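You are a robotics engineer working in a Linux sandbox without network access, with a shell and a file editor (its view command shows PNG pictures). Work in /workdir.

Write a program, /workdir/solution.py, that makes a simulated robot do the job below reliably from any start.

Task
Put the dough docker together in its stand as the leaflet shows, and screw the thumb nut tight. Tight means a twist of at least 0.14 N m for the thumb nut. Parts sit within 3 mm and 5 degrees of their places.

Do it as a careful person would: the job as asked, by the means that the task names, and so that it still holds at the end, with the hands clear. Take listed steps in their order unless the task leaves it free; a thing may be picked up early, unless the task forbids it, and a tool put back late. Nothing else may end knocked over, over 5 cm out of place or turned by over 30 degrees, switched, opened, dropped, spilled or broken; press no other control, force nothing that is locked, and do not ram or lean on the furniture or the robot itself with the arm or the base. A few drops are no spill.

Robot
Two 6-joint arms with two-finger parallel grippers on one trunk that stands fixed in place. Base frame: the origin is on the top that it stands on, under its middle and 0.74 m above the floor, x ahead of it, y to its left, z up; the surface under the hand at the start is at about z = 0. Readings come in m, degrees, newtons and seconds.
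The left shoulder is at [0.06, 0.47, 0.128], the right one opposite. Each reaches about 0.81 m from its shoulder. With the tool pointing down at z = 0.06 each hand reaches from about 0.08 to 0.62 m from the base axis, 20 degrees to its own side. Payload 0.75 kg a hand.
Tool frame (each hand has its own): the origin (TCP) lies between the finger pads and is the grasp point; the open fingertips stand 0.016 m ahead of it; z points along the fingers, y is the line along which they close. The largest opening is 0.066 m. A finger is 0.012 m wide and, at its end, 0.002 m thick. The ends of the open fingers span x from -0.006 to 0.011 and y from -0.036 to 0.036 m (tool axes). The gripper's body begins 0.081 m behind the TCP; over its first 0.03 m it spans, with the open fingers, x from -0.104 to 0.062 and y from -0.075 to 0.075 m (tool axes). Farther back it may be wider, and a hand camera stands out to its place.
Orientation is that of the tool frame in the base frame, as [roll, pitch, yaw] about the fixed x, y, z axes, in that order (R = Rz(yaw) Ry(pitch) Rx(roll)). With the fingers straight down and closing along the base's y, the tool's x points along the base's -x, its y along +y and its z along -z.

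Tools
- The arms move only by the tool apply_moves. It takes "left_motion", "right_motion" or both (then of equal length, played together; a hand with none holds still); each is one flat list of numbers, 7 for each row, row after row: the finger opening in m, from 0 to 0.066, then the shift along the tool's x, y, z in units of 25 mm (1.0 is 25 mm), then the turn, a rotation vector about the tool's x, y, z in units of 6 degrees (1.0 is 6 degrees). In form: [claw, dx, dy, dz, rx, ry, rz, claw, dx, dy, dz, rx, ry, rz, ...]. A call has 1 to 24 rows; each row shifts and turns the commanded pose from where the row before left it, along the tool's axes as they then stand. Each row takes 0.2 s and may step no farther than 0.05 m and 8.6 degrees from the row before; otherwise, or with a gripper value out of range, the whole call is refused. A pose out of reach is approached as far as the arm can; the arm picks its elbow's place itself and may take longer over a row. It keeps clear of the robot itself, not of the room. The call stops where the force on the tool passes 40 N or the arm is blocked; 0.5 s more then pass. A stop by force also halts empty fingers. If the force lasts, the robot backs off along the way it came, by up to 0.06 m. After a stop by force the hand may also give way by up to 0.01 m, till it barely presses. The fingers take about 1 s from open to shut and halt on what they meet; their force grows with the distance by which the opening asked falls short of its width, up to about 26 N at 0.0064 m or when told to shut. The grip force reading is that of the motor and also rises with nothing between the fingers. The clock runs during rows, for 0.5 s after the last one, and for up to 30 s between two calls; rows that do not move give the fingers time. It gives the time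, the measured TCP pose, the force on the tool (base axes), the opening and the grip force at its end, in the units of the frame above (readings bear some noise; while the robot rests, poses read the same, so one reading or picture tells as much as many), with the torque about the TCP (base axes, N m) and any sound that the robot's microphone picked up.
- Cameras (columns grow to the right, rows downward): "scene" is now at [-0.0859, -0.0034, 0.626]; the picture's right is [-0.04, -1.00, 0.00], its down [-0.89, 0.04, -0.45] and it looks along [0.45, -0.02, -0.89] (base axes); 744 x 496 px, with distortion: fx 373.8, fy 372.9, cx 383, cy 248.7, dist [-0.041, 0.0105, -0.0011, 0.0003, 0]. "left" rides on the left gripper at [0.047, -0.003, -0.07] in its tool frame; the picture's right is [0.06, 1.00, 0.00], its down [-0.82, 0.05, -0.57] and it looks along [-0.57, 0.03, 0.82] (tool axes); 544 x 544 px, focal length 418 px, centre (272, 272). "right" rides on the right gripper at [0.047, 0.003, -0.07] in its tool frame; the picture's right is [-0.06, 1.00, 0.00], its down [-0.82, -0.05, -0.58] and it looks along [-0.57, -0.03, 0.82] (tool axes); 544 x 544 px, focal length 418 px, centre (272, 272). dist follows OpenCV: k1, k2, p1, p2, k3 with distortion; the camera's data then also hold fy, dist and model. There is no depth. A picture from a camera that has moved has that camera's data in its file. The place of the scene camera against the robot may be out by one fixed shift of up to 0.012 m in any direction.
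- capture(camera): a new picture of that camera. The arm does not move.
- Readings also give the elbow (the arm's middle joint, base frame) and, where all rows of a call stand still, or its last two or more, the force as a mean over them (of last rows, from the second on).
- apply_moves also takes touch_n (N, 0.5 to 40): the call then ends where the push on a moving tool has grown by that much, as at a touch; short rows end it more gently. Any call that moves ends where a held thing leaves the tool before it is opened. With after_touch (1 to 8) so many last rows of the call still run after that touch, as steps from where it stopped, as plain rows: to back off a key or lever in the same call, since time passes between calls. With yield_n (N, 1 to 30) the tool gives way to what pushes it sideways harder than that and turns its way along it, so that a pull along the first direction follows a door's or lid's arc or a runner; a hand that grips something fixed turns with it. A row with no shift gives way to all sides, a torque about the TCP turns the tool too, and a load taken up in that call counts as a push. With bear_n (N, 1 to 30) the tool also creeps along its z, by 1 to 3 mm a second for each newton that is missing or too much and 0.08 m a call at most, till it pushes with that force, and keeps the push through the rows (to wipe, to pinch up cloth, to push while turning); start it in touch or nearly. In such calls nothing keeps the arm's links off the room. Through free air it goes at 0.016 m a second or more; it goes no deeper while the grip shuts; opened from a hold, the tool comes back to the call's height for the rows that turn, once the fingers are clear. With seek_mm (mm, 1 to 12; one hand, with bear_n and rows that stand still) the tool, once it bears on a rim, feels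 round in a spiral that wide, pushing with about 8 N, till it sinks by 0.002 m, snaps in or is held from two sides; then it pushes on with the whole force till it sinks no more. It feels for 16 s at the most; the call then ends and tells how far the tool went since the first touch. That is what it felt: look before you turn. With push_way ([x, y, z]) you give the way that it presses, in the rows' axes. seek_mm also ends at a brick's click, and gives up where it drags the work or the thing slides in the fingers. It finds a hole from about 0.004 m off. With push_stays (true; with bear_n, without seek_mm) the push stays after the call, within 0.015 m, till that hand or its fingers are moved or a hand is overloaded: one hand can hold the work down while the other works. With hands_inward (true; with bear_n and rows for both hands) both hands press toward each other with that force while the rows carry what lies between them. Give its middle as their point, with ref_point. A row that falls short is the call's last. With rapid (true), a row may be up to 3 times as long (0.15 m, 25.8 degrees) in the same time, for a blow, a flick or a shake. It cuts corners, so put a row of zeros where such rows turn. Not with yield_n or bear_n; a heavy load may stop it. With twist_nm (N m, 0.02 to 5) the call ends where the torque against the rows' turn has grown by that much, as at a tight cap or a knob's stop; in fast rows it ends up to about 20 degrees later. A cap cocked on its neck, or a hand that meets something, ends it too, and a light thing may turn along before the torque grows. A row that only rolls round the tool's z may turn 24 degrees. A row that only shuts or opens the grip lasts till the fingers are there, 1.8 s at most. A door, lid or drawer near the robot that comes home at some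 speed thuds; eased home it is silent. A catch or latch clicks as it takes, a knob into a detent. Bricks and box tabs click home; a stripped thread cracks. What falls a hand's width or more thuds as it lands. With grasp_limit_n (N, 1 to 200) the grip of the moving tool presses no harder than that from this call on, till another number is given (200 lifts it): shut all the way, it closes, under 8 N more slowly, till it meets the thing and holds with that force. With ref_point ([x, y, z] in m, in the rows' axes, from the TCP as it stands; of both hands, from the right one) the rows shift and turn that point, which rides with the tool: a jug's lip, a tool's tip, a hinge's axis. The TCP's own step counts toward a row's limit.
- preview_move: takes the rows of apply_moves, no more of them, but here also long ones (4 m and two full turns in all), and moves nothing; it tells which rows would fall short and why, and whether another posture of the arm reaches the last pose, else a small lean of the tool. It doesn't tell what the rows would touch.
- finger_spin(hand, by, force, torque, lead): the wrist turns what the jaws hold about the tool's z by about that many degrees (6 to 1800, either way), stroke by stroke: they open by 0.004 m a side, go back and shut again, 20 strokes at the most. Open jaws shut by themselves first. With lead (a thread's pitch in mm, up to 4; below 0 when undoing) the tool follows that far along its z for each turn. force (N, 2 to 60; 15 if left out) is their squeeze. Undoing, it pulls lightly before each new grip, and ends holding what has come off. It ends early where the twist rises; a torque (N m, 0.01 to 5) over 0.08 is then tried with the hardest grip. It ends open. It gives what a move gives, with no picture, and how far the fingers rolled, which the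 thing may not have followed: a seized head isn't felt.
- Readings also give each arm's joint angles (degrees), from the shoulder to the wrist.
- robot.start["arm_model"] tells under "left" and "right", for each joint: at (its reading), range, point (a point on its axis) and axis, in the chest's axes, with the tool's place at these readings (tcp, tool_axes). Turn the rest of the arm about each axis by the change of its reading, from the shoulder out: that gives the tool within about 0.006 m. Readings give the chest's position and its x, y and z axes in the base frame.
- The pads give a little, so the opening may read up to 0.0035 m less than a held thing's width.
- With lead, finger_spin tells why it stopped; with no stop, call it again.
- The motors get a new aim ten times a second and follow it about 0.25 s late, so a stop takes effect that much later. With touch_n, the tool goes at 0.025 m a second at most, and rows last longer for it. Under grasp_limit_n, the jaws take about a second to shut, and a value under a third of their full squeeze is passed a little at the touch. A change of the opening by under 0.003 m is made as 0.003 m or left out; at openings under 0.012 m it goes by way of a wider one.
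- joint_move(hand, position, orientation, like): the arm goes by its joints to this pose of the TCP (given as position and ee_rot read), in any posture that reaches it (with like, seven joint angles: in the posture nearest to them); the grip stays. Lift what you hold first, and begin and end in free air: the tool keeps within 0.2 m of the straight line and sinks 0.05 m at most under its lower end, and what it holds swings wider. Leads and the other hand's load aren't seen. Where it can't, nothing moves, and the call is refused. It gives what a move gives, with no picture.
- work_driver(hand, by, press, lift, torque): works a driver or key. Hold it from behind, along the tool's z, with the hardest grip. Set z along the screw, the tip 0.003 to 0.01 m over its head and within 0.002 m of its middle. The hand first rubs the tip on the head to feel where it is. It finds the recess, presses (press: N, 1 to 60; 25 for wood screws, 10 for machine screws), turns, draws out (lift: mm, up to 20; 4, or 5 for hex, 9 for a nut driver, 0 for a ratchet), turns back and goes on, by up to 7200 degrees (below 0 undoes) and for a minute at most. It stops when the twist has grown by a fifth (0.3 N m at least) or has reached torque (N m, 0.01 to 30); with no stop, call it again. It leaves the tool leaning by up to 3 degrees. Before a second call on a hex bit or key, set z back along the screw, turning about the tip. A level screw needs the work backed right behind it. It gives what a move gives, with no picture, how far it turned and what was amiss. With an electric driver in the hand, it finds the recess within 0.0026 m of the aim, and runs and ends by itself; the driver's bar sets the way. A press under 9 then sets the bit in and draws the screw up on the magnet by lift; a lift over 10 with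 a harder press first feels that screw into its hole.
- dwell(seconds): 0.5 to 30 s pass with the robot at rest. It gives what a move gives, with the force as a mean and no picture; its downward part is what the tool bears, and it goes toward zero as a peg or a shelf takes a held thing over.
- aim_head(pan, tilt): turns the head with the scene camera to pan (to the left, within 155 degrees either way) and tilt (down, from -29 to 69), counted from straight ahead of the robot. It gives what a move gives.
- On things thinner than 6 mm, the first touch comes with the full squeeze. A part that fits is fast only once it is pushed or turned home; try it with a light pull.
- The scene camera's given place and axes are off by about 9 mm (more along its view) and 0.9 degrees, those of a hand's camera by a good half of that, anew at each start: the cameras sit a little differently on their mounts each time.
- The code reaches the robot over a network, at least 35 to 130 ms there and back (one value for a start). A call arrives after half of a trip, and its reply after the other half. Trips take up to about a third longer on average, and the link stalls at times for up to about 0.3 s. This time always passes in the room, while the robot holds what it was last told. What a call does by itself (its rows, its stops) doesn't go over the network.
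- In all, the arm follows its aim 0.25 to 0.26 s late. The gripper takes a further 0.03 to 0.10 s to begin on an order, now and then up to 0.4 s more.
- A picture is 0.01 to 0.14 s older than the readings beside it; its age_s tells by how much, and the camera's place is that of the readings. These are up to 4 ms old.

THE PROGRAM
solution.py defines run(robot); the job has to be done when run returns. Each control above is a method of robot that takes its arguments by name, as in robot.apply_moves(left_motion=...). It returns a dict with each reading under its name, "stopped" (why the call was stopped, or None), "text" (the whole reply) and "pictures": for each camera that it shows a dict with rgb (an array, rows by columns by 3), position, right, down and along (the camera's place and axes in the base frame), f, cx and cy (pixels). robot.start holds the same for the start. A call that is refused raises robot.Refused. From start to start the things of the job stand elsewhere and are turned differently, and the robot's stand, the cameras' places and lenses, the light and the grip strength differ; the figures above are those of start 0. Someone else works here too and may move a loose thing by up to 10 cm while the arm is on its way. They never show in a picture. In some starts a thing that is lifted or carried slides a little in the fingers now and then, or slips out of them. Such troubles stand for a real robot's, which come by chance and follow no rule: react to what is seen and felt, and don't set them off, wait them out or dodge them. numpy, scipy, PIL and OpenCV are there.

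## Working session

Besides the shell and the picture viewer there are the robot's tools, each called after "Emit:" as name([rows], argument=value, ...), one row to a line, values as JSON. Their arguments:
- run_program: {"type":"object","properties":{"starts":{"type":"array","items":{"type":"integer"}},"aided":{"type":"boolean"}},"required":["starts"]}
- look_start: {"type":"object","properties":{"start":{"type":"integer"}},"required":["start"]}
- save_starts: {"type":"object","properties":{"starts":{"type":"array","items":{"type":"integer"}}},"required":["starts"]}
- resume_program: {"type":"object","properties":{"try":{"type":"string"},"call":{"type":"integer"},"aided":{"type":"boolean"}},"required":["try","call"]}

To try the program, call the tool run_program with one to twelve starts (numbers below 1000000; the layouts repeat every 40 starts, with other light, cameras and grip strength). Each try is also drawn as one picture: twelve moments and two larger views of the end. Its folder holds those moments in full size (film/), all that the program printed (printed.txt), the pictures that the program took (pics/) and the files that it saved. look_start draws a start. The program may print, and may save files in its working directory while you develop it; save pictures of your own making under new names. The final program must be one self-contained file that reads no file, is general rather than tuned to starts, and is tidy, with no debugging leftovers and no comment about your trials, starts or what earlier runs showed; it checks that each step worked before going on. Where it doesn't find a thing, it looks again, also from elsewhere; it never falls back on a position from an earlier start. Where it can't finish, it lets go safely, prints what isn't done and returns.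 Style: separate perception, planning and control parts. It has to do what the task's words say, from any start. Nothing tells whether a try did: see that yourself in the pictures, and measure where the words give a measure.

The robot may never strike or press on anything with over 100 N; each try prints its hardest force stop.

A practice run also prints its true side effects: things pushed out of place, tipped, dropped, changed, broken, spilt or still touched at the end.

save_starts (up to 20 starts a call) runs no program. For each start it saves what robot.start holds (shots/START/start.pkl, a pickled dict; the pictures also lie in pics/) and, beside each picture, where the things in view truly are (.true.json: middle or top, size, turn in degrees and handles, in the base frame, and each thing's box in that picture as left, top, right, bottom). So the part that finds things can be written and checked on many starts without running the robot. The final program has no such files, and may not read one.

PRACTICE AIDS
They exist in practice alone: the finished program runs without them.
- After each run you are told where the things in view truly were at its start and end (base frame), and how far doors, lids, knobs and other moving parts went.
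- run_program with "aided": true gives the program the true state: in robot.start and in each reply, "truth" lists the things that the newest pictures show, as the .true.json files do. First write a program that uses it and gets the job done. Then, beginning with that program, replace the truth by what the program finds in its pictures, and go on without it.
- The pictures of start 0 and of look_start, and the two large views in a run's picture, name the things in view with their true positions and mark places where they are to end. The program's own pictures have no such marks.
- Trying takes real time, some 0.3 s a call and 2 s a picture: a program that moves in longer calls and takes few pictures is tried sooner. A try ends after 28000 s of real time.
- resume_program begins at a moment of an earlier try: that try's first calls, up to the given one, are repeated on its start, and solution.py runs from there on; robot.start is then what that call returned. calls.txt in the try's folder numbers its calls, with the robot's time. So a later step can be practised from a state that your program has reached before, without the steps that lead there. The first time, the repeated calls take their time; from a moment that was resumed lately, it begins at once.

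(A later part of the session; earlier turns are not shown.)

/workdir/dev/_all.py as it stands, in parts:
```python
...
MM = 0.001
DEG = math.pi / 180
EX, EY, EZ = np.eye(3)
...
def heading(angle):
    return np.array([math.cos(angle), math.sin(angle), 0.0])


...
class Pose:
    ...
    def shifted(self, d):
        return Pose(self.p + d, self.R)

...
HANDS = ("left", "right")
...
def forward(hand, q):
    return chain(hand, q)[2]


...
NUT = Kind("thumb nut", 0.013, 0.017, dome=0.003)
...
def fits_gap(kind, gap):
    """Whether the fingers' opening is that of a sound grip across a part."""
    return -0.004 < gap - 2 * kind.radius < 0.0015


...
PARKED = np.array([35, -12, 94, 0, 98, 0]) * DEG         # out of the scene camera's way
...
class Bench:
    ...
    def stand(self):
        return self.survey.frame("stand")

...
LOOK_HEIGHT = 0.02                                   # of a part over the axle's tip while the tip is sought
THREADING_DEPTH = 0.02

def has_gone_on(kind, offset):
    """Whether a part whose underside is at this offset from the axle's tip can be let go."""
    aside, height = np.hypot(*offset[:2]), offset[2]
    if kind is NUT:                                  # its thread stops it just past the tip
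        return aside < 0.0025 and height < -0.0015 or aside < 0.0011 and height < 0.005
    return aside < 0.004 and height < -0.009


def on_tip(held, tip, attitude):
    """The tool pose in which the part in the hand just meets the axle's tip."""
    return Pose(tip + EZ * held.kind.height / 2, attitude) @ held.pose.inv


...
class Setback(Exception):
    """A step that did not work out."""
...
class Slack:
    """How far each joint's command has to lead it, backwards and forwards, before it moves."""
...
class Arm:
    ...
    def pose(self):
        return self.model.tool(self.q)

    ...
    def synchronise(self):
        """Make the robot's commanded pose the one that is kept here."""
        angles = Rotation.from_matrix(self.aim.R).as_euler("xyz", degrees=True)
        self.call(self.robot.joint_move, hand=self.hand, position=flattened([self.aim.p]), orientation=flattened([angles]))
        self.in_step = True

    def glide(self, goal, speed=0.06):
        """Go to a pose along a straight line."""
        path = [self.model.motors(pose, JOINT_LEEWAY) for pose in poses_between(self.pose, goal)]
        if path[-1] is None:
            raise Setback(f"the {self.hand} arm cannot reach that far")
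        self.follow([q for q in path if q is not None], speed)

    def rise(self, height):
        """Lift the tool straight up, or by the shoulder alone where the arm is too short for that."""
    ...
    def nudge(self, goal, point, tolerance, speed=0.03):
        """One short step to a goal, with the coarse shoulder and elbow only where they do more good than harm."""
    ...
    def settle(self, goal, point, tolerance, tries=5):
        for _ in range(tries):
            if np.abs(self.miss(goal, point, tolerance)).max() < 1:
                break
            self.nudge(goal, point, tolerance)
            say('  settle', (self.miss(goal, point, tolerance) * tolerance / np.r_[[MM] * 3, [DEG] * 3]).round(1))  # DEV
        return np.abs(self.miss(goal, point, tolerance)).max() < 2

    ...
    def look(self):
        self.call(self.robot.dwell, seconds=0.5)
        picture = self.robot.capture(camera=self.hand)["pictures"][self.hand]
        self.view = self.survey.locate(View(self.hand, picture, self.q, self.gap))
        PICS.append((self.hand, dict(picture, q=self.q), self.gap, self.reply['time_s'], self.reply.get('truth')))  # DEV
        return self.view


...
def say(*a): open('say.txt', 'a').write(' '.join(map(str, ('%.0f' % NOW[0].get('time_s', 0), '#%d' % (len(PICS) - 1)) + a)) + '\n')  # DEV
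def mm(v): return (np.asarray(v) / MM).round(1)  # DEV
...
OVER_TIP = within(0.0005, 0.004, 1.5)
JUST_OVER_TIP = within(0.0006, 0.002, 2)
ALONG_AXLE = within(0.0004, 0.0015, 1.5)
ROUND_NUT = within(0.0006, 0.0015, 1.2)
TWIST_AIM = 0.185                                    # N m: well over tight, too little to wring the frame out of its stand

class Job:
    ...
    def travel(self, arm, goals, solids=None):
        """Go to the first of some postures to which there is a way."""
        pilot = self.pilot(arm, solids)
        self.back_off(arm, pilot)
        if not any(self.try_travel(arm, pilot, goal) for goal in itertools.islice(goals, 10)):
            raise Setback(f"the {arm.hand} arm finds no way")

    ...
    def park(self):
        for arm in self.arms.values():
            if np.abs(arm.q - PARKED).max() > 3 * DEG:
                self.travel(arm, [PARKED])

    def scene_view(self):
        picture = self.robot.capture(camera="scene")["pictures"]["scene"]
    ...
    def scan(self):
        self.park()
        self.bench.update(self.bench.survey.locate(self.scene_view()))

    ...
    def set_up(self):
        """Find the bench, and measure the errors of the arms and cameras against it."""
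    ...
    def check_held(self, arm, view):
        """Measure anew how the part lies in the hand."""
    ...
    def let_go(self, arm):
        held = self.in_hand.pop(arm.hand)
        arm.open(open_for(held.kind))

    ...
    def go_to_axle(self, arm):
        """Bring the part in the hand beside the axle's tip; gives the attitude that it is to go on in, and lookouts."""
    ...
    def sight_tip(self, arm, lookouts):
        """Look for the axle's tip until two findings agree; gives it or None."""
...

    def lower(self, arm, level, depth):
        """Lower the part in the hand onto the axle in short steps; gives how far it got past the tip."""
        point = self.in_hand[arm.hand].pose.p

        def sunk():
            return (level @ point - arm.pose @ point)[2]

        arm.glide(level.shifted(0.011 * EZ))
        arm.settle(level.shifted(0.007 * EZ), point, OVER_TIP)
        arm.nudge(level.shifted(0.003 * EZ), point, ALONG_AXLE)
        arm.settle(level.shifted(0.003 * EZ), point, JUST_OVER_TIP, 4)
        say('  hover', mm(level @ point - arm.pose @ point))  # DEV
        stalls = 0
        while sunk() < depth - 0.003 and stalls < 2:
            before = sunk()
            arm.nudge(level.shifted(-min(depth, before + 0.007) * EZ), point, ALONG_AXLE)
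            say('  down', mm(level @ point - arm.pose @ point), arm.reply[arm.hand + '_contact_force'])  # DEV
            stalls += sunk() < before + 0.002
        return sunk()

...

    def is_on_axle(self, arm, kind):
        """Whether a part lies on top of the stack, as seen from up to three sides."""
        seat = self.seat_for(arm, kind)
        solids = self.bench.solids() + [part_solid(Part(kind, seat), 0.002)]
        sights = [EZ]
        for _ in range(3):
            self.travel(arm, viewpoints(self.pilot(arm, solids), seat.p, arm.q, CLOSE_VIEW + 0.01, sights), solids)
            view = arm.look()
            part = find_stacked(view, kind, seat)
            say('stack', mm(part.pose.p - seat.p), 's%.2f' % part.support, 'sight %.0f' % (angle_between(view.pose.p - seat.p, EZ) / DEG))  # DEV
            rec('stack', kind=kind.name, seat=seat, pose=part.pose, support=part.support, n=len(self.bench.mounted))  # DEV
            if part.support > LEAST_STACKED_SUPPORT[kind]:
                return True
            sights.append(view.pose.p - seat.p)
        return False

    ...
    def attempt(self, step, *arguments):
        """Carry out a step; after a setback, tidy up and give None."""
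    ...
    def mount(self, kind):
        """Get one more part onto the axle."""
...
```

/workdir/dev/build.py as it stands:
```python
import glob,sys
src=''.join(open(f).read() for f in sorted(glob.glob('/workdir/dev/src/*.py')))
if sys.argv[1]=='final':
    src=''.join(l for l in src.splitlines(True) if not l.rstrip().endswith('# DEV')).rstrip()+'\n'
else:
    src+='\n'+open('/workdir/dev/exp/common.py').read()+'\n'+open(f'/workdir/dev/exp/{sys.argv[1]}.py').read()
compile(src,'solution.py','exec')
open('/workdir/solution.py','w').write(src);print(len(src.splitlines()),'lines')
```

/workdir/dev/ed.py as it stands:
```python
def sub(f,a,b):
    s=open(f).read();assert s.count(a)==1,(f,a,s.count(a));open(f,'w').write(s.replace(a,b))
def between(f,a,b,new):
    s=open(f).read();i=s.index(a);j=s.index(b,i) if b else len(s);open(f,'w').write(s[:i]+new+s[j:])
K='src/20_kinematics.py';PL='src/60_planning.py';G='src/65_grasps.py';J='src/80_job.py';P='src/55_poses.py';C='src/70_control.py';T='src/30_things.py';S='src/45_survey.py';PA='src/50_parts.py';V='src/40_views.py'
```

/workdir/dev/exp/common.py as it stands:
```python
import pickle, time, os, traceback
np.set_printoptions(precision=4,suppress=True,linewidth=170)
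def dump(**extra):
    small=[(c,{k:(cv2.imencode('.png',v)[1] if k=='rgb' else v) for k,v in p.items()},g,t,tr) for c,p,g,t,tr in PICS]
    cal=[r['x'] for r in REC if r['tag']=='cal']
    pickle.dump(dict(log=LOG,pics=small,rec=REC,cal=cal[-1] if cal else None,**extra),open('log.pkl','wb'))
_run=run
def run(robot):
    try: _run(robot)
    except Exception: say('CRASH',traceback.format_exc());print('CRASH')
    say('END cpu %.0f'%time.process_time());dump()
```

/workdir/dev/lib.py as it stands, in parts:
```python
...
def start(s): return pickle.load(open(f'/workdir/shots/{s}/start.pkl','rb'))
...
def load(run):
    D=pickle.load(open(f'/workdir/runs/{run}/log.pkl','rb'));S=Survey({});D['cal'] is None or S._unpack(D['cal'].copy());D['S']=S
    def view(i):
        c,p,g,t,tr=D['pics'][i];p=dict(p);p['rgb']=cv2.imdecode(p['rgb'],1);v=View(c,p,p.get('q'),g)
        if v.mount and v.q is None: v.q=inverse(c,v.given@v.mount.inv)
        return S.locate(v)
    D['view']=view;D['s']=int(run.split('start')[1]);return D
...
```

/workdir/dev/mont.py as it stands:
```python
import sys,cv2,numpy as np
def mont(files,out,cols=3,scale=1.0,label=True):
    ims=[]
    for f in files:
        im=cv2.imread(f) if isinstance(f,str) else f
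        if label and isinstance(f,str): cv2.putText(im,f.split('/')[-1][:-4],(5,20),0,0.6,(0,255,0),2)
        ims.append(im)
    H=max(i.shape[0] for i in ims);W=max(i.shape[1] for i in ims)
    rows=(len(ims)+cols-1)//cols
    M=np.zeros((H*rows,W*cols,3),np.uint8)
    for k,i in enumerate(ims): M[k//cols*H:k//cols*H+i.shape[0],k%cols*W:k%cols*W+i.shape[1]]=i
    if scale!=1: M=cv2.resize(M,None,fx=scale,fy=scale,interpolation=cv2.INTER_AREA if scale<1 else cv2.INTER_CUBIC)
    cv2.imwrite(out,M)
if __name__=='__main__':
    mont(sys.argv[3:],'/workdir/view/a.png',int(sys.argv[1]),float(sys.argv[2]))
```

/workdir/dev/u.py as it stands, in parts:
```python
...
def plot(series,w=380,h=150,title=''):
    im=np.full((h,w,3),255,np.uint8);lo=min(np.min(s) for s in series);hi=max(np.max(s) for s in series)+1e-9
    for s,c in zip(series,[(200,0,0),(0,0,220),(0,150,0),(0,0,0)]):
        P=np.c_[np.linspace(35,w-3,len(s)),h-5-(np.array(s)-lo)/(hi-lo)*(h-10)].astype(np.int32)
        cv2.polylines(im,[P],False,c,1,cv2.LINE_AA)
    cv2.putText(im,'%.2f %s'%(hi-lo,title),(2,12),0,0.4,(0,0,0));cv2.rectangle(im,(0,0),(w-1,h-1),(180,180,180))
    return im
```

```bash
cd /workdir/runs; sed -n '/screw left/,$p' 031_start434/say.txt | cut -c1-210 | head -90
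```

```text
948 #143 screw left lean 0.0
965 #143 friction [-0.009 -0.021  0.017  0.016  0.001]
967 #144 nut [175.3  57.5 160.2] tilt 0.5 s0.71
970 #144   settle [-1.1  0.4 -0.3 -0.3  0.  -0.2]
970 #144   settle [-0.5  0.1  1.  -0.1  0.1 -0.1]
982 #144   stroke [  75.6   13.5   83.    -2.    85.2 -129.4] gap 25.3 twist 0.00 sunk 0.0
988 #145 nut [175.5  57.2 158.1] tilt 0.7 s0.80
988 #145   settle [-0.3 -0.  -1.9  0.7  0.   0. ]
989 #145   settle [-0.3  0.1 -1.4  0.8 -0.  -0.4]
1002 #145   stroke [  75.5   13.1   84.1   -2.1   83.6 -129.6] gap 25.0 twist 0.00 sunk 2.1
1007 #146 nut [175.7  57.3 157.1] tilt 0.4 s0.83
1008 #146   settle [ 0.5 -0.9 -1.6  0.9  0.1 -0.2]
1009 #146   settle [-0.9  1.3 -1.6  1.4  0.5 -0.2]
1010 #146   settle [ 0.3 -0.5 -1.7  1.   0.1 -0.2]
1010 #146   settle [0.4 0.2 0.2 1.3 0.3 0.3]
1011 #146   settle [-0.2 -1.9  0.2  0.6  0.2  0. ]
1024 #146   stroke [  75.2   13.    84.3   -2.1   83.2 -129.3] gap 24.9 twist 0.00 sunk 3.1
1029 #147 nut [175.2  57.3 156.2] tilt 0.5 s0.76
1030 #147   settle [ 1.1  0.2  0.   1.3  0.5 -0.2]
1031 #147   settle [ 1.3  0.3  0.   1.3  0.5 -0.2]
1032 #147   settle [-0.4  0.2  0.   1.3  0.5  0.3]
1032 #147   settle [-0.   0.3 -0.   1.4  0.1 -0. ]
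1033 #147   settle [ 0.5 -0.5 -0.2  1.1  0.4 -0.1]
1046 #147   stroke [  75.6   12.9   84.5   -2.1   83.  -129.5] gap 25.3 twist 0.00 sunk 3.9
1051 #148 nut [175.6  57.  155.2] tilt 0.2 s0.75
1052 #148   settle [ 0.5  1.1 -1.4  1.5  0.2 -0. ]
1052 #148   settle [0.1 0.  0.4 1.4 0.3 0.5]
1053 #148   settle [ 0.8 -0.7  0.   1.1  0.4 -0. ]
1054 #148   settle [-0.2 -0.3 -1.2  1.3  0.4 -0. ]
1055 #148   settle [-0.5  0.6 -1.1  1.5  0.5  0.4]
1068 #148   stroke [  75.2   12.8   85.    -1.7   82.3 -129.7] gap 25.1 twist 0.00 sunk 5.0
1073 #149 nut [174.8  57.5 154.4] tilt 0.1 s0.79
1074 #149   settle [-1.5 -0.1  0.6  1.6  0.4  0.2]
1075 #149   settle [-1.1  0.   0.5  1.6  0.6  0.2]
1076 #149   settle [-0.5  0.2  0.7  1.6  0.5  0.2]
1076 #149   settle [-0.4  0.2  0.6  1.6  0.5  0.2]
1077 #149   settle [ 0.9  0.2 -1.6  0.9 -0.  -0.1]
1098 #149   stroke [  75.4   14.1   82.9   -1.9   84.5 -129.7] gap 25.0 twist 0.00 sunk 5.7
1103 #150 nut [175.4  56.5 153.3] tilt 0.3 s0.79
1104 #150   settle [-0.5 -0.3 -1.6 -0.2 -0.4  0. ]
1105 #150   settle [-0.   0.2  0.3 -0.4 -0.2 -0.1]
1128 #150   stroke [  75.3   14.7   82.8   -2.3   84.4 -130. ] gap 25.0 twist 0.00 sunk 6.9
1134 #151 nut [175.1  56.6 152.3] tilt 0.4 s0.85
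1134 #151   settle [ 0.4  0.   0.1 -0.9 -0.4  0.4]
1151 #151     wind 0.065 [ 75.2  14.7  82.6  -2.1  85.4 -40.7] [-1.2, 2.3, 0.2] [-0.13, -0.02, 0.08] 25.3 [([0.168, 0.06, 0.154], 93.0, 0)]
1153 #151     wind 0.150 [ 75.2  14.7  82.7  -2.2  85.3 -41.6] [1.6, -3.1, 0.1] [0.06, 0.09, 0.14] 25.3 [([0.168, 0.06, 0.154], 93.0, 0)]
1155 #151     wind 0.146 [ 75.   14.7  82.7  -1.9  85.3 -43. ] [1.1, -2.3, 0.0] [0.12, -0.08, 0.13] 25.3 [([0.169, 0.06, 0.154], 92.0, 1)]
1156 #151     wind 0.145 [ 75.   14.8  82.7  -2.   85.4 -44.1] [1.1, -0.8, -0.5] [-0.03, 0.06, 0.12] 25.3 [([0.169, 0.06, 0.154], 92.0, 1)]
1158 #151     wind 0.141 [ 75.   14.7  82.7  -2.1  85.3 -45.4] [-0.4, 6.3, -0.1] [-0.2, 0.02, 0.13] 25.3 [([0.169, 0.06, 0.154], 92.0, 1)]
1158 #151   wind up [0.07 0.15 0.15 0.14 0.14] grip 22.8
1158 #151   stroke [ 75.   14.7  82.7  -2.1  85.3 -45.4] gap 25.3 twist 0.15 sunk 7.9
1163 #152 nut [175.4  57.4 151.4] tilt 0.7 s0.83
1164 #152   settle [-4.8  0.7 -1.5 -0.  -0.2 -1.6]
1165 #152   settle [-5.4 -0.9 -1.  -0.2 -0.2 -1.3]
1166 #152   settle [-4.8 -2.1  0.1 -0.6 -0.  -1.1]
1166 #152   settle [-2.5 -0.6 -0.4  0.1  0.1 -0.4]
1167 #152   settle [-0.8 -2.1 -1.3  0.2 -0.2 -0.3]
1170 #152 SETBACK the fingers did not get round the nut
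1170 #152 screw left lean 0.0
1186 #152 friction [0.014 0.013 0.038 0.043 0.035]
1188 #153 nut [175.5  57.4 152.6] tilt 1.2 s0.71
1191 #153   settle [-6.3 -2.8 -6.4  0.7  0.3 -1.1]
1192 #153   settle [-0.6 -0.8 -5.8  0.7  0.3 -0.1]
1193 #153   settle [-0.6 -0.5 -5.6  0.7  0.3 -0.1]
1194 #153   settle [ 0.2 -1.4  1.7  0.8  0.1  0.2]
1195 #153   settle [-1.2 -0.7  1.7  1.1  0.5 -0.3]
1199 #153     wind 0.022 [ 75.4  13.1  85.3  -2.2  81.7 149.3] [-0.2, 1.1, -0.4] [-0.14, -0.02, 0.06] 24.9 [([0.168, 0.06, 0.154], 89.0, 0)]
1201 #153     wind 0.179 [ 75.4  13.1  85.3  -2.2  81.7 148.7] [-1.2, 1.7, 0.1] [-0.05, 0.0, 0.2] 24.9 [([0.168, 0.06, 0.154], 88.0, 0)]
1202 #153     wind 0.202 [ 75.4  13.1  85.4  -2.2  81.6 147.6] [-0.9, 0.5, 0.1] [-0.01, 0.06, 0.23] 24.9 [([0.168, 0.06, 0.154], 87.0, 0)]
1202 #153   wind up [0.02 0.18 0.2 ] grip 23.1
1202 #153   stroke [ 75.4  13.1  85.4  -2.2  81.6 147.6] gap 24.9 twist 0.20 sunk 7.6
1204 #154 nut [175.5  57.2 151.7] tilt 1.2 s0.79
1211 #154 END cpu 73
```

```bash
cd /workdir/dev; cat > /tmp/t.py <<'EOF'
import sys; sys.path.insert(0,'/workdir/dev')
from lib import *
D=load('031_start434')
for h,t,before,goal,cmd,q,speed,n in D['log']:
    if 1100<t<1200: print('%.1f'%t,n,'q',(q/DEG).round(1),'want',((goal-before)/DEG).round(2),'lead',((cmd-goal)/DEG).round(2),'err',((q-goal)/DEG).round(2))
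EOF
python3 /tmp/t.py; grep -n "twist_nm" ../runs/031_start434/calls.txt | tail -3 | cut -c1-400; ls ../runs/031_start434 | head
```

```text
1104.3 1 q [ 75.2  14.2  82.9  -1.6  84.7 150.4] want [-0.05  0.    0.   -0.13  0.28  0.64] lead [-1.35 -1.76  0.74  0.14 -0.14  0.34] err [-0.17  0.03 -0.04  0.16  0.1  -0.16]
1105.1 1 q [ 75.4  14.5  82.8  -1.8  84.7 150.7] want [ 0.22  0.21  0.   -0.29 -0.02  0.27] lead [-0.89 -0.55  0.74  0.04 -0.96  0.4 ] err [-0.03  0.08 -0.05  0.06  0.01  0.05]
1134.3 1 q [ 75.4  14.8  82.6  -1.8  85.1 150.3] want [-0.13  0.    0.    0.26  0.46  1.02] lead [-1.29 -1.78  0.74  0.28 -0.17  0.38] err [-0.03  0.05 -0.08  0.13  0.15 -0.43]
1164.1 1 q [ 74.7  14.4  82.9  -1.7  84.2 151.6] want [ 0.22  0.    0.    0.35 -0.16  1.67] lead [-0.88 -1.78  0.74  0.23 -0.96  0.53] err [-0.66 -0.33  0.34  0.09 -0.96  0.96]
1164.8 1 q [ 74.6  14.3  83.3  -1.8  84.2 151.2] want [ 0.7   0.17  0.   -0.23  0.56 -0.82] lead [-0.58 -0.58  0.74  0.02 -0.22 -0.01] err [-0.78 -0.32  0.31  0.12 -0.56  0.45]
1165.6 1 q [ 74.8  14.3  83.5  -2.1  84.3 151.2] want [ 0.78  0.11  0.   -0.12  0.18 -0.47] lead [-0.28 -0.58  0.74 -0.06  0.08 -0.17] err [-0.61 -0.12  0.22 -0.17 -0.09  0.47]
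1166.4 1 q [ 75.1  14.   83.8  -2.   83.6 150.8] want [ 0.63  0.    0.    0.12 -0.19 -0.44] lead [-0.1  -1.78  0.74  0.2  -0.79 -0.45] err [-0.33 -0.3   0.35 -0.02 -0.49  0.04]
1167.2 1 q [ 75.1  13.5  84.3  -1.7  83.5 150.7] want [ 0.3   0.    0.    0.09  0.04 -0.12] lead [ 0.01 -1.77  0.74  0.21  0.13 -0.46] err [-0.26 -0.46  0.5   0.19 -0.16  0.03]
1169.8 6 q [ 74.6  11.6  77.7  -1.6  91.1 151. ] want [ 0.   -0.55 -6.87 -0.    7.43  0.03] lead [-0.55 -2.95  0.02  0.07  0.13 -0.06] err [-0.51 -1.3   0.11  0.11  0.22  0.23]
1173.6 15 q [ 33.6 -13.7  95.7   0.9  97.6   0.3] want [ -39.61  -23.6    16.35    1.58    6.87 -150.97] lead [-1.28 -2.18  1.45  0.19  0.   -0.48] err [-1.43 -1.73  1.72  0.91 -0.39  0.29]
1177.2 15 q [ 75.   11.3  76.7  -1.8  92.2 150.6] want [ 41.56  26.46 -19.43  -2.82  -5.12 150.15] lead [ 0.17 -0.57 -0.01 -0.   -0.62  0.18] err [-0.1  -1.38  0.41  0.15 -0.27  0.21]
1190.4 7 q [ 75.5  12.6  83.7  -2.1  84.4 151.4] want [ 0.21  2.06  6.83  0.07 -7.41  0.9 ] lead [ 0.21 -0.4   1.28 -0.04 -0.53  0.11] err [ 0.17 -1.28  0.69 -0.19 -0.22  0.77]
1191.3 2 q [ 74.5  13.1  83.8  -2.   83.9 150.9] want [-0.18  1.36  0.    0.16 -0.56 -0.71] lead [-1.11 -0.23  0.48 -0.03 -0.45 -0.58] err [-0.85 -0.87  0.02 -0.08  0.08  0.2 ]
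1192.3 2 q [ 75.3  13.1  83.8  -2.   83.8 150.7] want [ 0.85  0.85  0.    0.12 -0.11 -0.24] lead [ 0.15 -0.05  0.48 -0.03 -0.48 -0.65] err [-0.04 -0.79  0.01 -0.12  0.03  0.05]
1193.1 1 q [ 75.3  13.2  83.7  -2.   83.8 150.7] want [ 0.05  0.78  0.    0.11 -0.06 -0.06] lead [ 0.16 -0.05  0.48 -0.03 -0.48 -0.67] err [-0.04 -0.72 -0.05 -0.11  0.05  0.07]
1194.1 1 q [ 75.3  13.2  85.2  -1.8  82.4 150.4] want [ 0.03  0.    1.07  0.12 -1.32 -0.06] lead [ 0.16 -1.32  1.1   0.04 -0.48 -0.67] err [-0.06 -0.02  0.37  0.1  -0.1  -0.24]
1194.8 1 q [ 75.3  13.1  85.3  -2.1  81.9 151. ] want [ 0.12  0.    0.   -0.2  -0.35  0.27] lead [ 0.16 -1.32  0.41 -0.05 -0.45 -0.07] err [-0.11 -0.08  0.11 -0.13 -0.09  0.29]
calls.txt
film
film.png
log.pkl
pics
printed.txt
say.txt
solution.py
```

```bash
cd /workdir/dev; cat u.py | head -40; cat > t70.py <<'EOF'
from lib import *
for run in sys.argv[1:]:
  D=load(run)
  for hand in HANDS:
    print(run,hand)
    rows=[(t,(cmd-q)/DEG,q,cmd) for h,t,before,goal,cmd,q,speed,n in D['log'] if h==hand and np.abs(goal-PARKED).max()<1e-6]
    for t,e,q,cmd in rows:
        d=forward(hand,cmd).p-forward(hand,q).p
        print('%5.0f'%t,e.round(2),(d/MM).round(1))
EOF
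python3 t70.py 031_start434
```

```text
import sys,pickle,json,cv2,numpy as np
sys.path.insert(0,'/workdir/dev')
from scipy.spatial.transform import Rotation as Rot
from base import pose,down
from mont import mont
np.set_printoptions(precision=4,suppress=True,linewidth=170)
def camRp(p): return np.array([p['right'],p['down'],p['along']]).T,np.array(p['position'])
def proj(p,X):
    R,t=camRp(p);c=(X-t)@R
    return np.stack([p['cx']+p['f']*c[...,0]/c[...,2],p['cy']+p['f']*c[...,1]/c[...,2]],-1)
def plot(series,w=380,h=150,title=''):
    im=np.full((h,w,3),255,np.uint8);lo=min(np.min(s) for s in series);hi=max(np.max(s) for s in series)+1e-9
    for s,c in zip(series,[(200,0,0),(0,0,220),(0,150,0),(0,0,0)]):
        P=np.c_[np.linspace(35,w-3,len(s)),h-5-(np.array(s)-lo)/(hi-lo)*(h-10)].astype(np.int32)
        cv2.polylines(im,[P],False,c,1,cv2.LINE_AA)
    cv2.putText(im,'%.2f %s'%(hi-lo,title),(2,12),0,0.4,(0,0,0));cv2.rectangle(im,(0,0),(w-1,h-1),(180,180,180))
    return im
031_start434 left
    3 [-0.63 -1.4   0.95 -0.09 -0.41 -0.82] [-1.9  5.7  2.2]
   46 [-0.26 -1.72 -0.93  0.2   0.25  0.37] [-2.1  2.3 13.6]
  233 [-0.48 -1.92  0.33  0.26  0.21  0.06] [-4.6  5.1  8.1]
  345 [-0.43 -1.51  0.08 -0.07  0.14 -0.08] [-2.4  4.7  7.2]
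  462 [-0.07 -1.9   0.57  0.15  0.02  0.54] [-5.5  3.6  6.7]
  573 [-0.11 -1.9   0.5  -0.06  0.26  0.29] [-5.5  4.8  7. ]
  679 [-1.67 -2.45  0.41  0.11 -0.84 -0.18] [ 0.8  9.4 10.6]
  752 [-1.46 -2.87  1.91  0.04 -0.18  0.5 ] [-5.8 12.9  4.6]
 1174 [ 0.15 -0.45 -0.27 -0.71  0.39 -0.77] [-0.6  2.4  3.6]
 1211 [ 0.43  0.07 -0.92 -0.55  0.69 -0.6 ] [ 0.1 -0.3  4.4]
031_start434 right
    6 [-0.1  -0.88  0.44 -0.5  -0.13 -0.45] [-1.2 -3.6  2.1]
   89 [-0.39 -1.51 -0.79  0.17  0.11  0.16] [-1.2 -2.5 11.9]
  105 [ 0.31 -0.11 -0.91 -0.29  0.37  0.16] [0.4 1.  5.3]
  169 [-0.29 -1.47 -0.01 -0.25  0.29  0.22] [-2.6 -4.7  7.5]
  292 [-0.09 -1.55  0.12 -0.09  0.    0.65] [-3.2 -3.2  7.3]
  399 [-0.3  -1.5  -0.08 -0.22 -0.05  0.44] [-1.6 -3.9  8. ]
  517 [ 0.07 -1.76 -0.23 -0.05  0.35  0.67] [-4.4 -2.8 10.2]
  646 [-0.19 -1.54  0.56  0.27 -0.68  0.43] [-2.6 -1.8  5. ]
  770 [-0.32 -0.12 -0.62 -0.16  0.1  -0.27] [ 2.1 -1.2  3.8]
  802 [-0.31 -1.71 -0.49 -0.06 -0.08 -0.12] [-1.4 -3.2 11.3]
  839 [-0.57 -2.85  1.93  0.24 -1.5  -0.01] [-4.9 -6.1  4.8]
  894 [-0.94 -2.32  2.32  0.41 -1.92 -0.27] [-2.7 -6.1 -0.1]
  952 [-0.58 -2.76  2.94  0.44 -2.26 -0.43] [-5.1 -5.4 -1. ]
```

```bash
cd /workdir/dev; cat > t71.py <<'EOF'
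from lib import *
from u import plot
ims=[]
for run in sys.argv[1:]:
  D=load(run)
  for hand in HANDS:
    E=np.array([(cmd-q)/DEG for h,t,before,goal,cmd,q,speed,n in D['log'] if h==hand])
    ims.append(plot([E[:,0],E[:,3],E[:,4],E[:,5]],w=760,h=130,title=run+hand+' q1 blue q4 red q5 green q6 black'))
mont(ims,'/workdir/view/a.png',2,1.0)
EOF
python3 t71.py 031_start434 031_start432 031_start437 031_start423 031_start412 031_start429 031_start419
```

```text
(no output)
```

View /workdir/view/a.png

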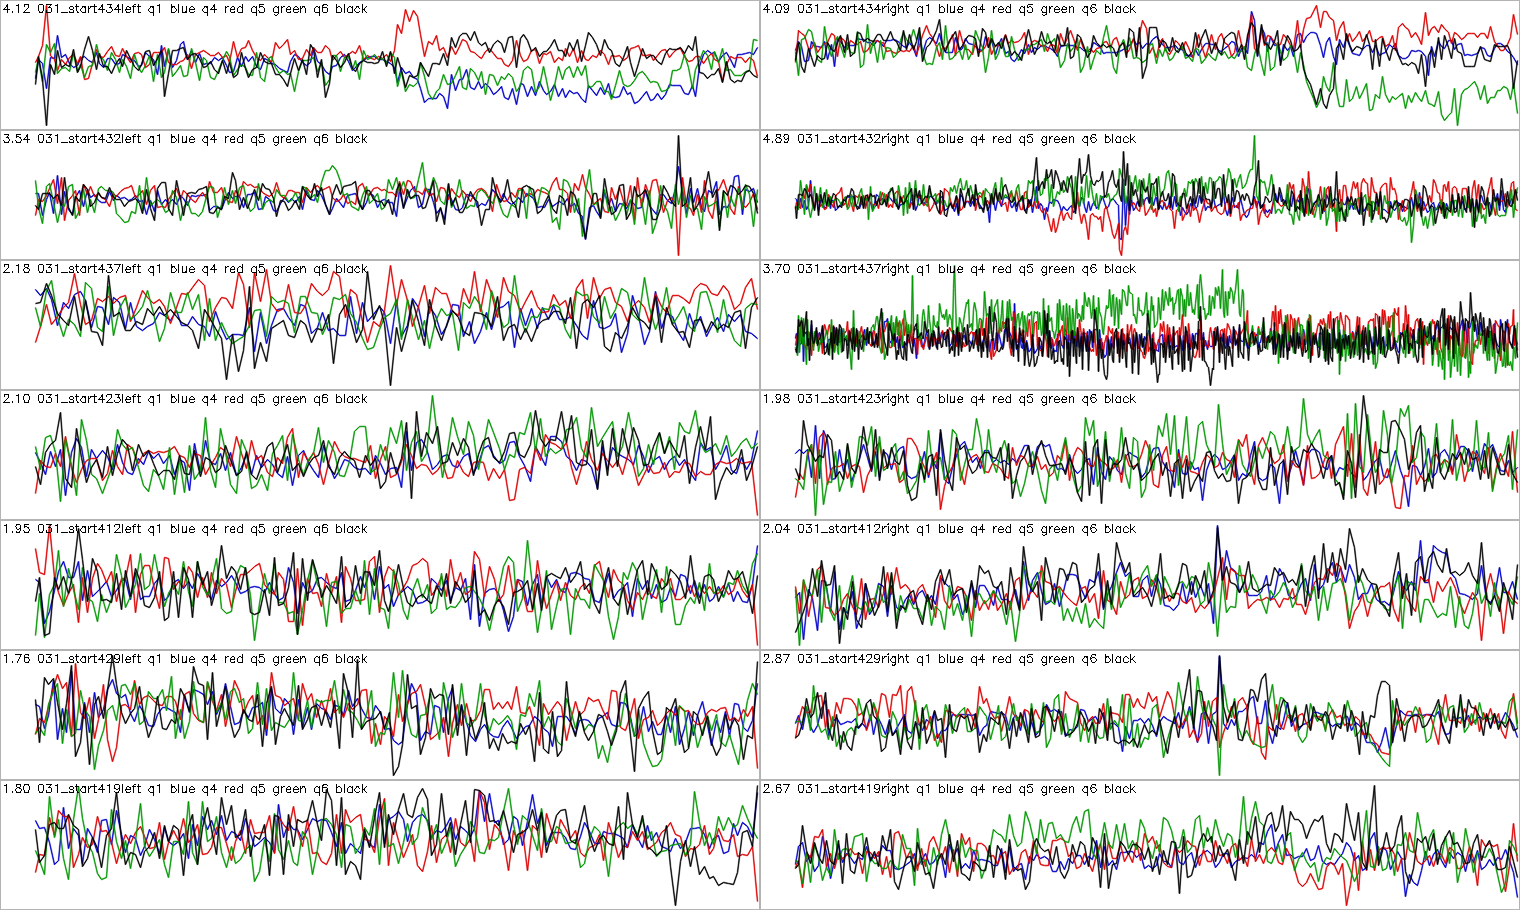

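```bash
cd /workdir/dev; sed -n 600,612p ../runs/031_start434/calls.txt | cut -c1-300; cat > /tmp/t.py <<'EOF'
import sys; sys.path.insert(0,'/workdir/dev')
from lib import *
D=load('031_start434')
for h,t,before,goal,cmd,q,speed,n in D['log']:
    if h=='left' and 565<t<672 or h=='right' and 800<t<845: print(h[0],'%.1f'%t,n,'cmd',(cmd/DEG).round(1),'want',((goal-before)/DEG).round(1),'cmd-q',((cmd-q)/DEG).round(2))
EOF
python3 /tmp/t.py
```

```text
600 700.2 s apply_moves
601 701.6 s apply_moves
602 702.6 s dwell
603 702.7 s capture
604 703.0 s preview_move
605 707.4 s apply_moves
606 708.5 s dwell
607 708.5 s capture
608 710.3 s apply_moves
609 711.0 s apply_moves
610 711.8 s apply_moves
611 712.6 s apply_moves
612 713.4 s apply_moves
l 568.0 29 cmd [ 67.4   9.3  86.7   8.2  82.  -74.6] want [  -2.8    3.9   -3.8   -0.1    7.9 -215.6] cmd-q [-0.06 -0.01 -0.67  0.19 -0.11 -0.22]
l 572.9 15 cmd [ 34.8 -13.6  94.5   0.   98.    0.1] want [-32.4 -21.3   6.6  -8.1  15.9  74.4] cmd-q [-0.11 -1.9   0.5  -0.06  0.26  0.29]
l 650.3 12 cmd [ 65.5  -1.4 138.3  40.   72.9  41.8] want [ 30.5  10.1  43.8  39.4 -24.4  41.9] cmd-q [-0.25  0.33  0.29  0.34  0.11 -0.44]
l 653.7 6 cmd [ 60.9 -26.5 160.7  56.8  54.8  60.8] want [ -4.8 -23.7  22.2  16.5 -17.6  18.6] cmd-q [-0.77 -1.59  1.24  1.24 -0.9   0.1 ]
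l 657.8 6 cmd [ 67.2  -1.2 143.9  47.9  65.1  40.6] want [  5.6  23.5 -15.1  -7.8   9.3 -20. ] cmd-q [-0.25  0.48 -0.25  0.91 -0.38 -0.35]
l 660.4 4 cmd [ 69.6   3.7 146.9  52.8  59.2  35.4] want [ 2.2  4.7  2.3  5.3 -6.1 -4.9] cmd-q [-0.45  0.71  1.03  1.74 -1.07 -0.92]
l 661.1 1 cmd [ 70.1   4.9 146.1  52.9  58.7  35.4] want [ 0.3  1.5  0.   1.1 -0.9 -0.5] cmd-q [-0.37  0.48  0.14  1.33 -0.83 -0.52]
l 661.9 1 cmd [ 69.9   3.8 146.1  53.2  58.6  35.1] want [-0.2  0.   0.   0.8 -0.2 -0.3] cmd-q [-0.58 -0.71  0.28  1.69 -0.91 -0.59]
l 662.7 1 cmd [ 69.8   3.8 146.   53.4  58.5  35.5] want [-0.2  0.   0.   0.7 -0.2  0. ] cmd-q [-0.66 -0.68  0.18  1.49 -0.78 -0.54]
l 666.9 4 cmd [ 66.7  -3.2 144.   48.1  64.9  40.7] want [-3.1 -5.9 -1.3 -4.5  5.7  5.3] cmd-q [-0.97 -1.63  0.07  0.89 -0.07 -0.07]
l 669.9 5 cmd [ 44.2   9.7 128.3  18.6  85.3  19.2] want [-22.7  11.  -15.3 -29.1  20.2 -21. ] cmd-q [-1.44 -0.22  0.53  0.12 -0.54 -0.3 ]
l 671.2 4 cmd [ 45.7  12.3 132.3  20.4  78.8  17.8] want [ 0.3  2.1  3.8  0.7 -6.2 -1.2] cmd-q [-1.32 -0.05  1.5   0.63 -1.14 -0.56]
r 801.8 9 cmd [ 34.9 -13.5  93.1   0.   98.   -0.2] want [-23.7 -12.  -35.2  -7.3  23.3 -24.8] cmd-q [-0.31 -1.71 -0.49 -0.06 -0.08 -0.12]
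r 806.0 12 cmd [ 63.1 -13.3 149.6  36.4  73.7  41.6] want [ 27.5  -0.4  55.6  35.7 -23.8  41.2] cmd-q [ 0.43 -1.26  1.46  0.91 -0.86 -0.08]
r 808.5 2 cmd [ 72.6 -28.2 144.   27.3  78.1  62.4] want [  9.5 -15.1  -3.8  -8.6   3.6  20.5] cmd-q [ 0.48 -1.44 -0.16 -0.01 -0.17  0.1 ]
r 817.6 26 cmd [  72.5    1.9  144.5   37.6   75.1 -143.2] want [   0.2   28.6    0.3    9.8   -2.7 -205.3] cmd-q [ 0.17  0.55  0.07  0.62 -0.57 -0.72]
r 820.1 4 cmd [  75.     6.6  147.4   41.    68.5 -146.8] want [ 2.2  4.7  2.5  3.4 -6.6 -3.8] cmd-q [ 0.38  1.11  0.44  0.98 -1.16 -1.02]
r 821.1 2 cmd [  75.5    7.7  147.1   41.3   67.7 -147. ] want [ 0.6  1.6  0.   0.5 -1.3 -0.8] cmd-q [ 0.5   1.62  0.05  1.04 -1.49 -1.25]
r 821.9 1 cmd [  75.5    7.8  147.2   41.5   67.4 -147.4] want [ 0.1  1.   0.   0.4 -0.8 -0.8] cmd-q [ 0.51  1.69  0.1   1.22 -1.73 -1.61]
r 822.7 1 cmd [  75.5    7.8  147.2   41.8   67.1 -147.7] want [ 0.1  0.9  0.   0.4 -0.8 -0.8] cmd-q [ 0.49  1.67  0.12  1.45 -2.05 -1.93]
r 826.4 4 cmd [  72.2    0.   144.1   37.    75.7 -142.9] want [-2.9 -4.6 -2.7 -3.5  6.6  2.7] cmd-q [ 0.06 -0.01 -0.14  0.68 -1.78 -1.38]
r 829.8 7 cmd [  30.8   14.5  127.6   44.4   82.2 -146. ] want [-41.2  14.  -16.4   6.7   4.8  -3.1] cmd-q [-0.32  0.99 -0.02  1.22 -0.99 -1.91]
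r 831.1 4 cmd [  33.6   17.8  130.2   46.8   76.4 -149.2] want [ 2.   3.5  2.2  2.3 -5.3 -3.5] cmd-q [ 0.19  1.04  0.68  1.24 -1.34 -2.08]
r 831.9 1 cmd [  33.8   16.2  130.8   45.7   75.1 -149.1] want [ 0.1  0.   0.7 -0.1 -1.2 -0.2] cmd-q [ 0.35 -0.5   0.75  1.04 -1.49 -1.65]
r 834.3 4 cmd [  30.7   12.1  127.7   43.5   82.  -144.5] want [-2.6 -2.8 -2.4 -1.7  5.9  2.9] cmd-q [-0.31 -0.65 -0.13  0.94 -0.52 -1.41]
r 839.2 21 cmd [ 35.3 -13.3  93.6   0.4  97.5  -0.2] want [  4.  -24.8 -33.8 -42.6  15.4 143.1] cmd-q [-0.57 -2.85  1.93  0.24 -1.5  -0.01]
r 842.7 9 cmd [ 61.7   7.3 113.5   4.   79.6  19.9] want [ 25.6  17.   21.3   2.8 -17.8  20.2] cmd-q [ 0.26  0.16  1.25  0.66 -2.02  0.14]
```

```bash
cd /workdir/dev; cat > /tmp/e.py <<'EOF'
from ed import *
between(J,'''    def lower(self''','''    def is_on_axle''','''    def hover(self, arm, level):
        """Centre the part in the hand well clear over the axle's tip."""
        arm.glide(level.shifted(0.011 * EZ))
        arm.settle(level.shifted(0.007 * EZ), self.in_hand[arm.hand].pose.p, OVER_TIP)

    def lower(self, arm, level, tip):
        """Lower the part in the hand in short steps; gives where its underside came to rest, from the axle's tip."""
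        point = self.in_hand[arm.hand].pose.p
        depth = min(THREADING_DEPTH, tip[2] - self.bench.stack_top - 0.002)

        def sunk(tool):
            return (level @ point - tool @ point)[2]

        arm.nudge(level.shifted(0.003 * EZ), point, ALONG_AXLE)
        arm.settle(level.shifted(0.003 * EZ), point, JUST_OVER_TIP, 4)
        say('  hover', mm(level @ point - arm.pose @ point))  # DEV
        steps, stalls = [arm.pose], 0
        while sunk(arm.pose) < depth - 0.003 and stalls < 2:
            arm.nudge(level.shifted(-min(depth, sunk(arm.pose) + 0.007) * EZ), point, ALONG_AXLE)
            say('  down', mm(level @ point - arm.pose @ point), arm.reply[arm.hand + '_contact_force'])  # DEV
            stalls += sunk(arm.pose) < sunk(steps[-1]) + 0.002
            steps.append(arm.pose)
        arrival = next(tool for tool in steps if sunk(tool) > sunk(arm.pose) - 0.001)
        held = self.check_held(arm, arm.look())
        say('  on', mm(arrival @ held.pose.p - EZ * held.kind.height / 2 - tip), [(t['centre'], t['tilt']) for t in arm.reply.get('truth', []) if 'nut' in t['name'] and held.kind is NUT or 'handle' in t['name']])  # DEV
        return arrival @ held.pose.p - EZ * held.kind.height / 2 - tip

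    def slip_on(self, arm, tip, attitude):
        """Lower a part with a plain bore down the axle and let it go; gives whether it went on."""
        offset = self.lower(arm, on_tip(self.in_hand[arm.hand], tip, attitude), tip)
        if np.hypot(*offset[:2]) > 0.004 or offset[2] > -0.009:
            return False
        self.let_go(arm)
        return True

    def start_nut(self, arm, tip, attitude):
        """Set the nut on the thread and let it go; gives True.

        If it comes down off centre it is only eased up a little and centred anew:
        its thread may have caught all the same, and a lift would pull the frame out of the stand.
        """
        try:
            aim = tip
            for _ in range(5):
                offset = self.lower(arm, on_tip(self.in_hand[arm.hand], aim, attitude), tip)
                if np.hypot(*offset[:2]) < NUT_CATCH:
                    break
                aim = tip + EZ * (offset[2] + 0.001)
        finally:
            self.let_go(arm)
        return True

    def thread(self, arm):
        """Put the part in the hand on the axle and let it go; gives True."""
        kind = self.in_hand[arm.hand].kind
        for _ in range(5):
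            attitude, lookouts = self.go_to_axle(arm)
            tip = self.sight_tip(arm, lookouts)
            if tip is None:
                self.tips.pop(arm.hand, None)
                self.scan()
                continue
            level = on_tip(self.in_hand[arm.hand], tip, attitude)
            try:
                self.hover(arm, level)
                if (self.start_nut if kind is NUT else self.slip_on)(arm, tip, attitude):
                    return True
            finally:
                if arm.hand in self.in_hand and not fits_gap(kind, arm.gap):
                    self.let_go(arm)
                arm.rise(level.p[2] + LOOK_HEIGHT - arm.pose.p[2])
        raise Setback(f"the {kind.name} does not go on the axle")

''')
sub(J,'''TWIST_AIM =''','''NUT_CATCH = 0.0015                                   # how far off centre the nut surely finds the thread
TWIST_AIM =''')
between(G,'''def has_gone_on''','''def on_tip''','')
sub(J,'''                self.travel(arm, [PARKED])
''','''                self.travel(arm, [PARKED])
                arm.synchronise()
''')
sub(C,'''        """Make the robot's commanded pose the one that is kept here."""
        angles = Rotation.from_matrix(self.aim.R).as_euler("xyz", degrees=True)
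''','''        """Make the robot's commanded pose the one that is kept here, from which it strays at the bounds of its reach."""
        angles, before = Rotation.from_matrix(self.aim.R).as_euler("xyz", degrees=True), self.q
''')
sub(C,'''        self.in_step = True

''','''        self.in_step = True
        say('  sync', self.hand, ((self.q - before) / DEG).round(2))  # DEV
        if np.abs(self.q - before).max() > 0.7 * DEG:
            self.slack = Slack(self.hand)

''')
EOF
PYTHONPATH=. python3 /tmp/e.py; cat exp/e6.py; cat exp/dev.py
```

```text
def _run(robot):
    job=Job(robot);job.set_up();B=job.bench
    def hard(spot):
        p=spot.pose.p
        edge=min(np.max(np.abs(B.survey.frame(n).inv@p)[:2]-np.array(SLABS[n][:2])/2) for n in ('blue','yellow'))
        return (p[0]<0.025)*(0.1-p[0])+(edge>-0.003)*(0.03+0.03*(spot.kind is NUT)+0.02*(spot.kind is WHEEL))
    fails=0
    for n in range(6):
        job.scan()
        spot=max(B.loose,key=hard)
        if hard(spot)<=0 or fails>2 or NOW[0]['time_s']>330: break
        B.easiest=lambda kind:min((s for s in B.loose if s.kind is kind),key=lambda s:np.linalg.norm(s.pose.p-spot.pose.p),default=None)
        scan=job.scan;job.scan=lambda:None
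        def step():
            arm=job.fetch(spot.kind)
            if arm: job.lay_down(arm)
            return True
        fails+=not job.attempt(step)
        job.scan=scan
    job.attempt(job.park)
```

```bash
cd /workdir/dev; cat > exp/e9.py <<'EOF'
def _run(robot):
    job=Job(robot);job.set_up()
    rng=np.random.default_rng(int(abs(robot.start['left_position'][0])*1e4+abs(robot.start['right_position'][1])*1e7))
    lower=job.lower;calls=[0];bad=rng.random()<0.67
    def biased(arm,level,tip):
        calls[0]+=1
        if calls[0]==1 and bad:
            level=level.shifted(heading(rng.uniform(0,6.28))*0.003);say('BIAS')
            job.hover(arm,level)
        off=lower(arm,level,tip)
        if calls[0]<3: off=off+np.array([0.01,0,0]);say('FORCED')
        return off
    job.lower=biased
    job.mount(NUT)
    job.attempt(job.park)
EOF
python3 build.py e9
```

```text
2281 lines
```

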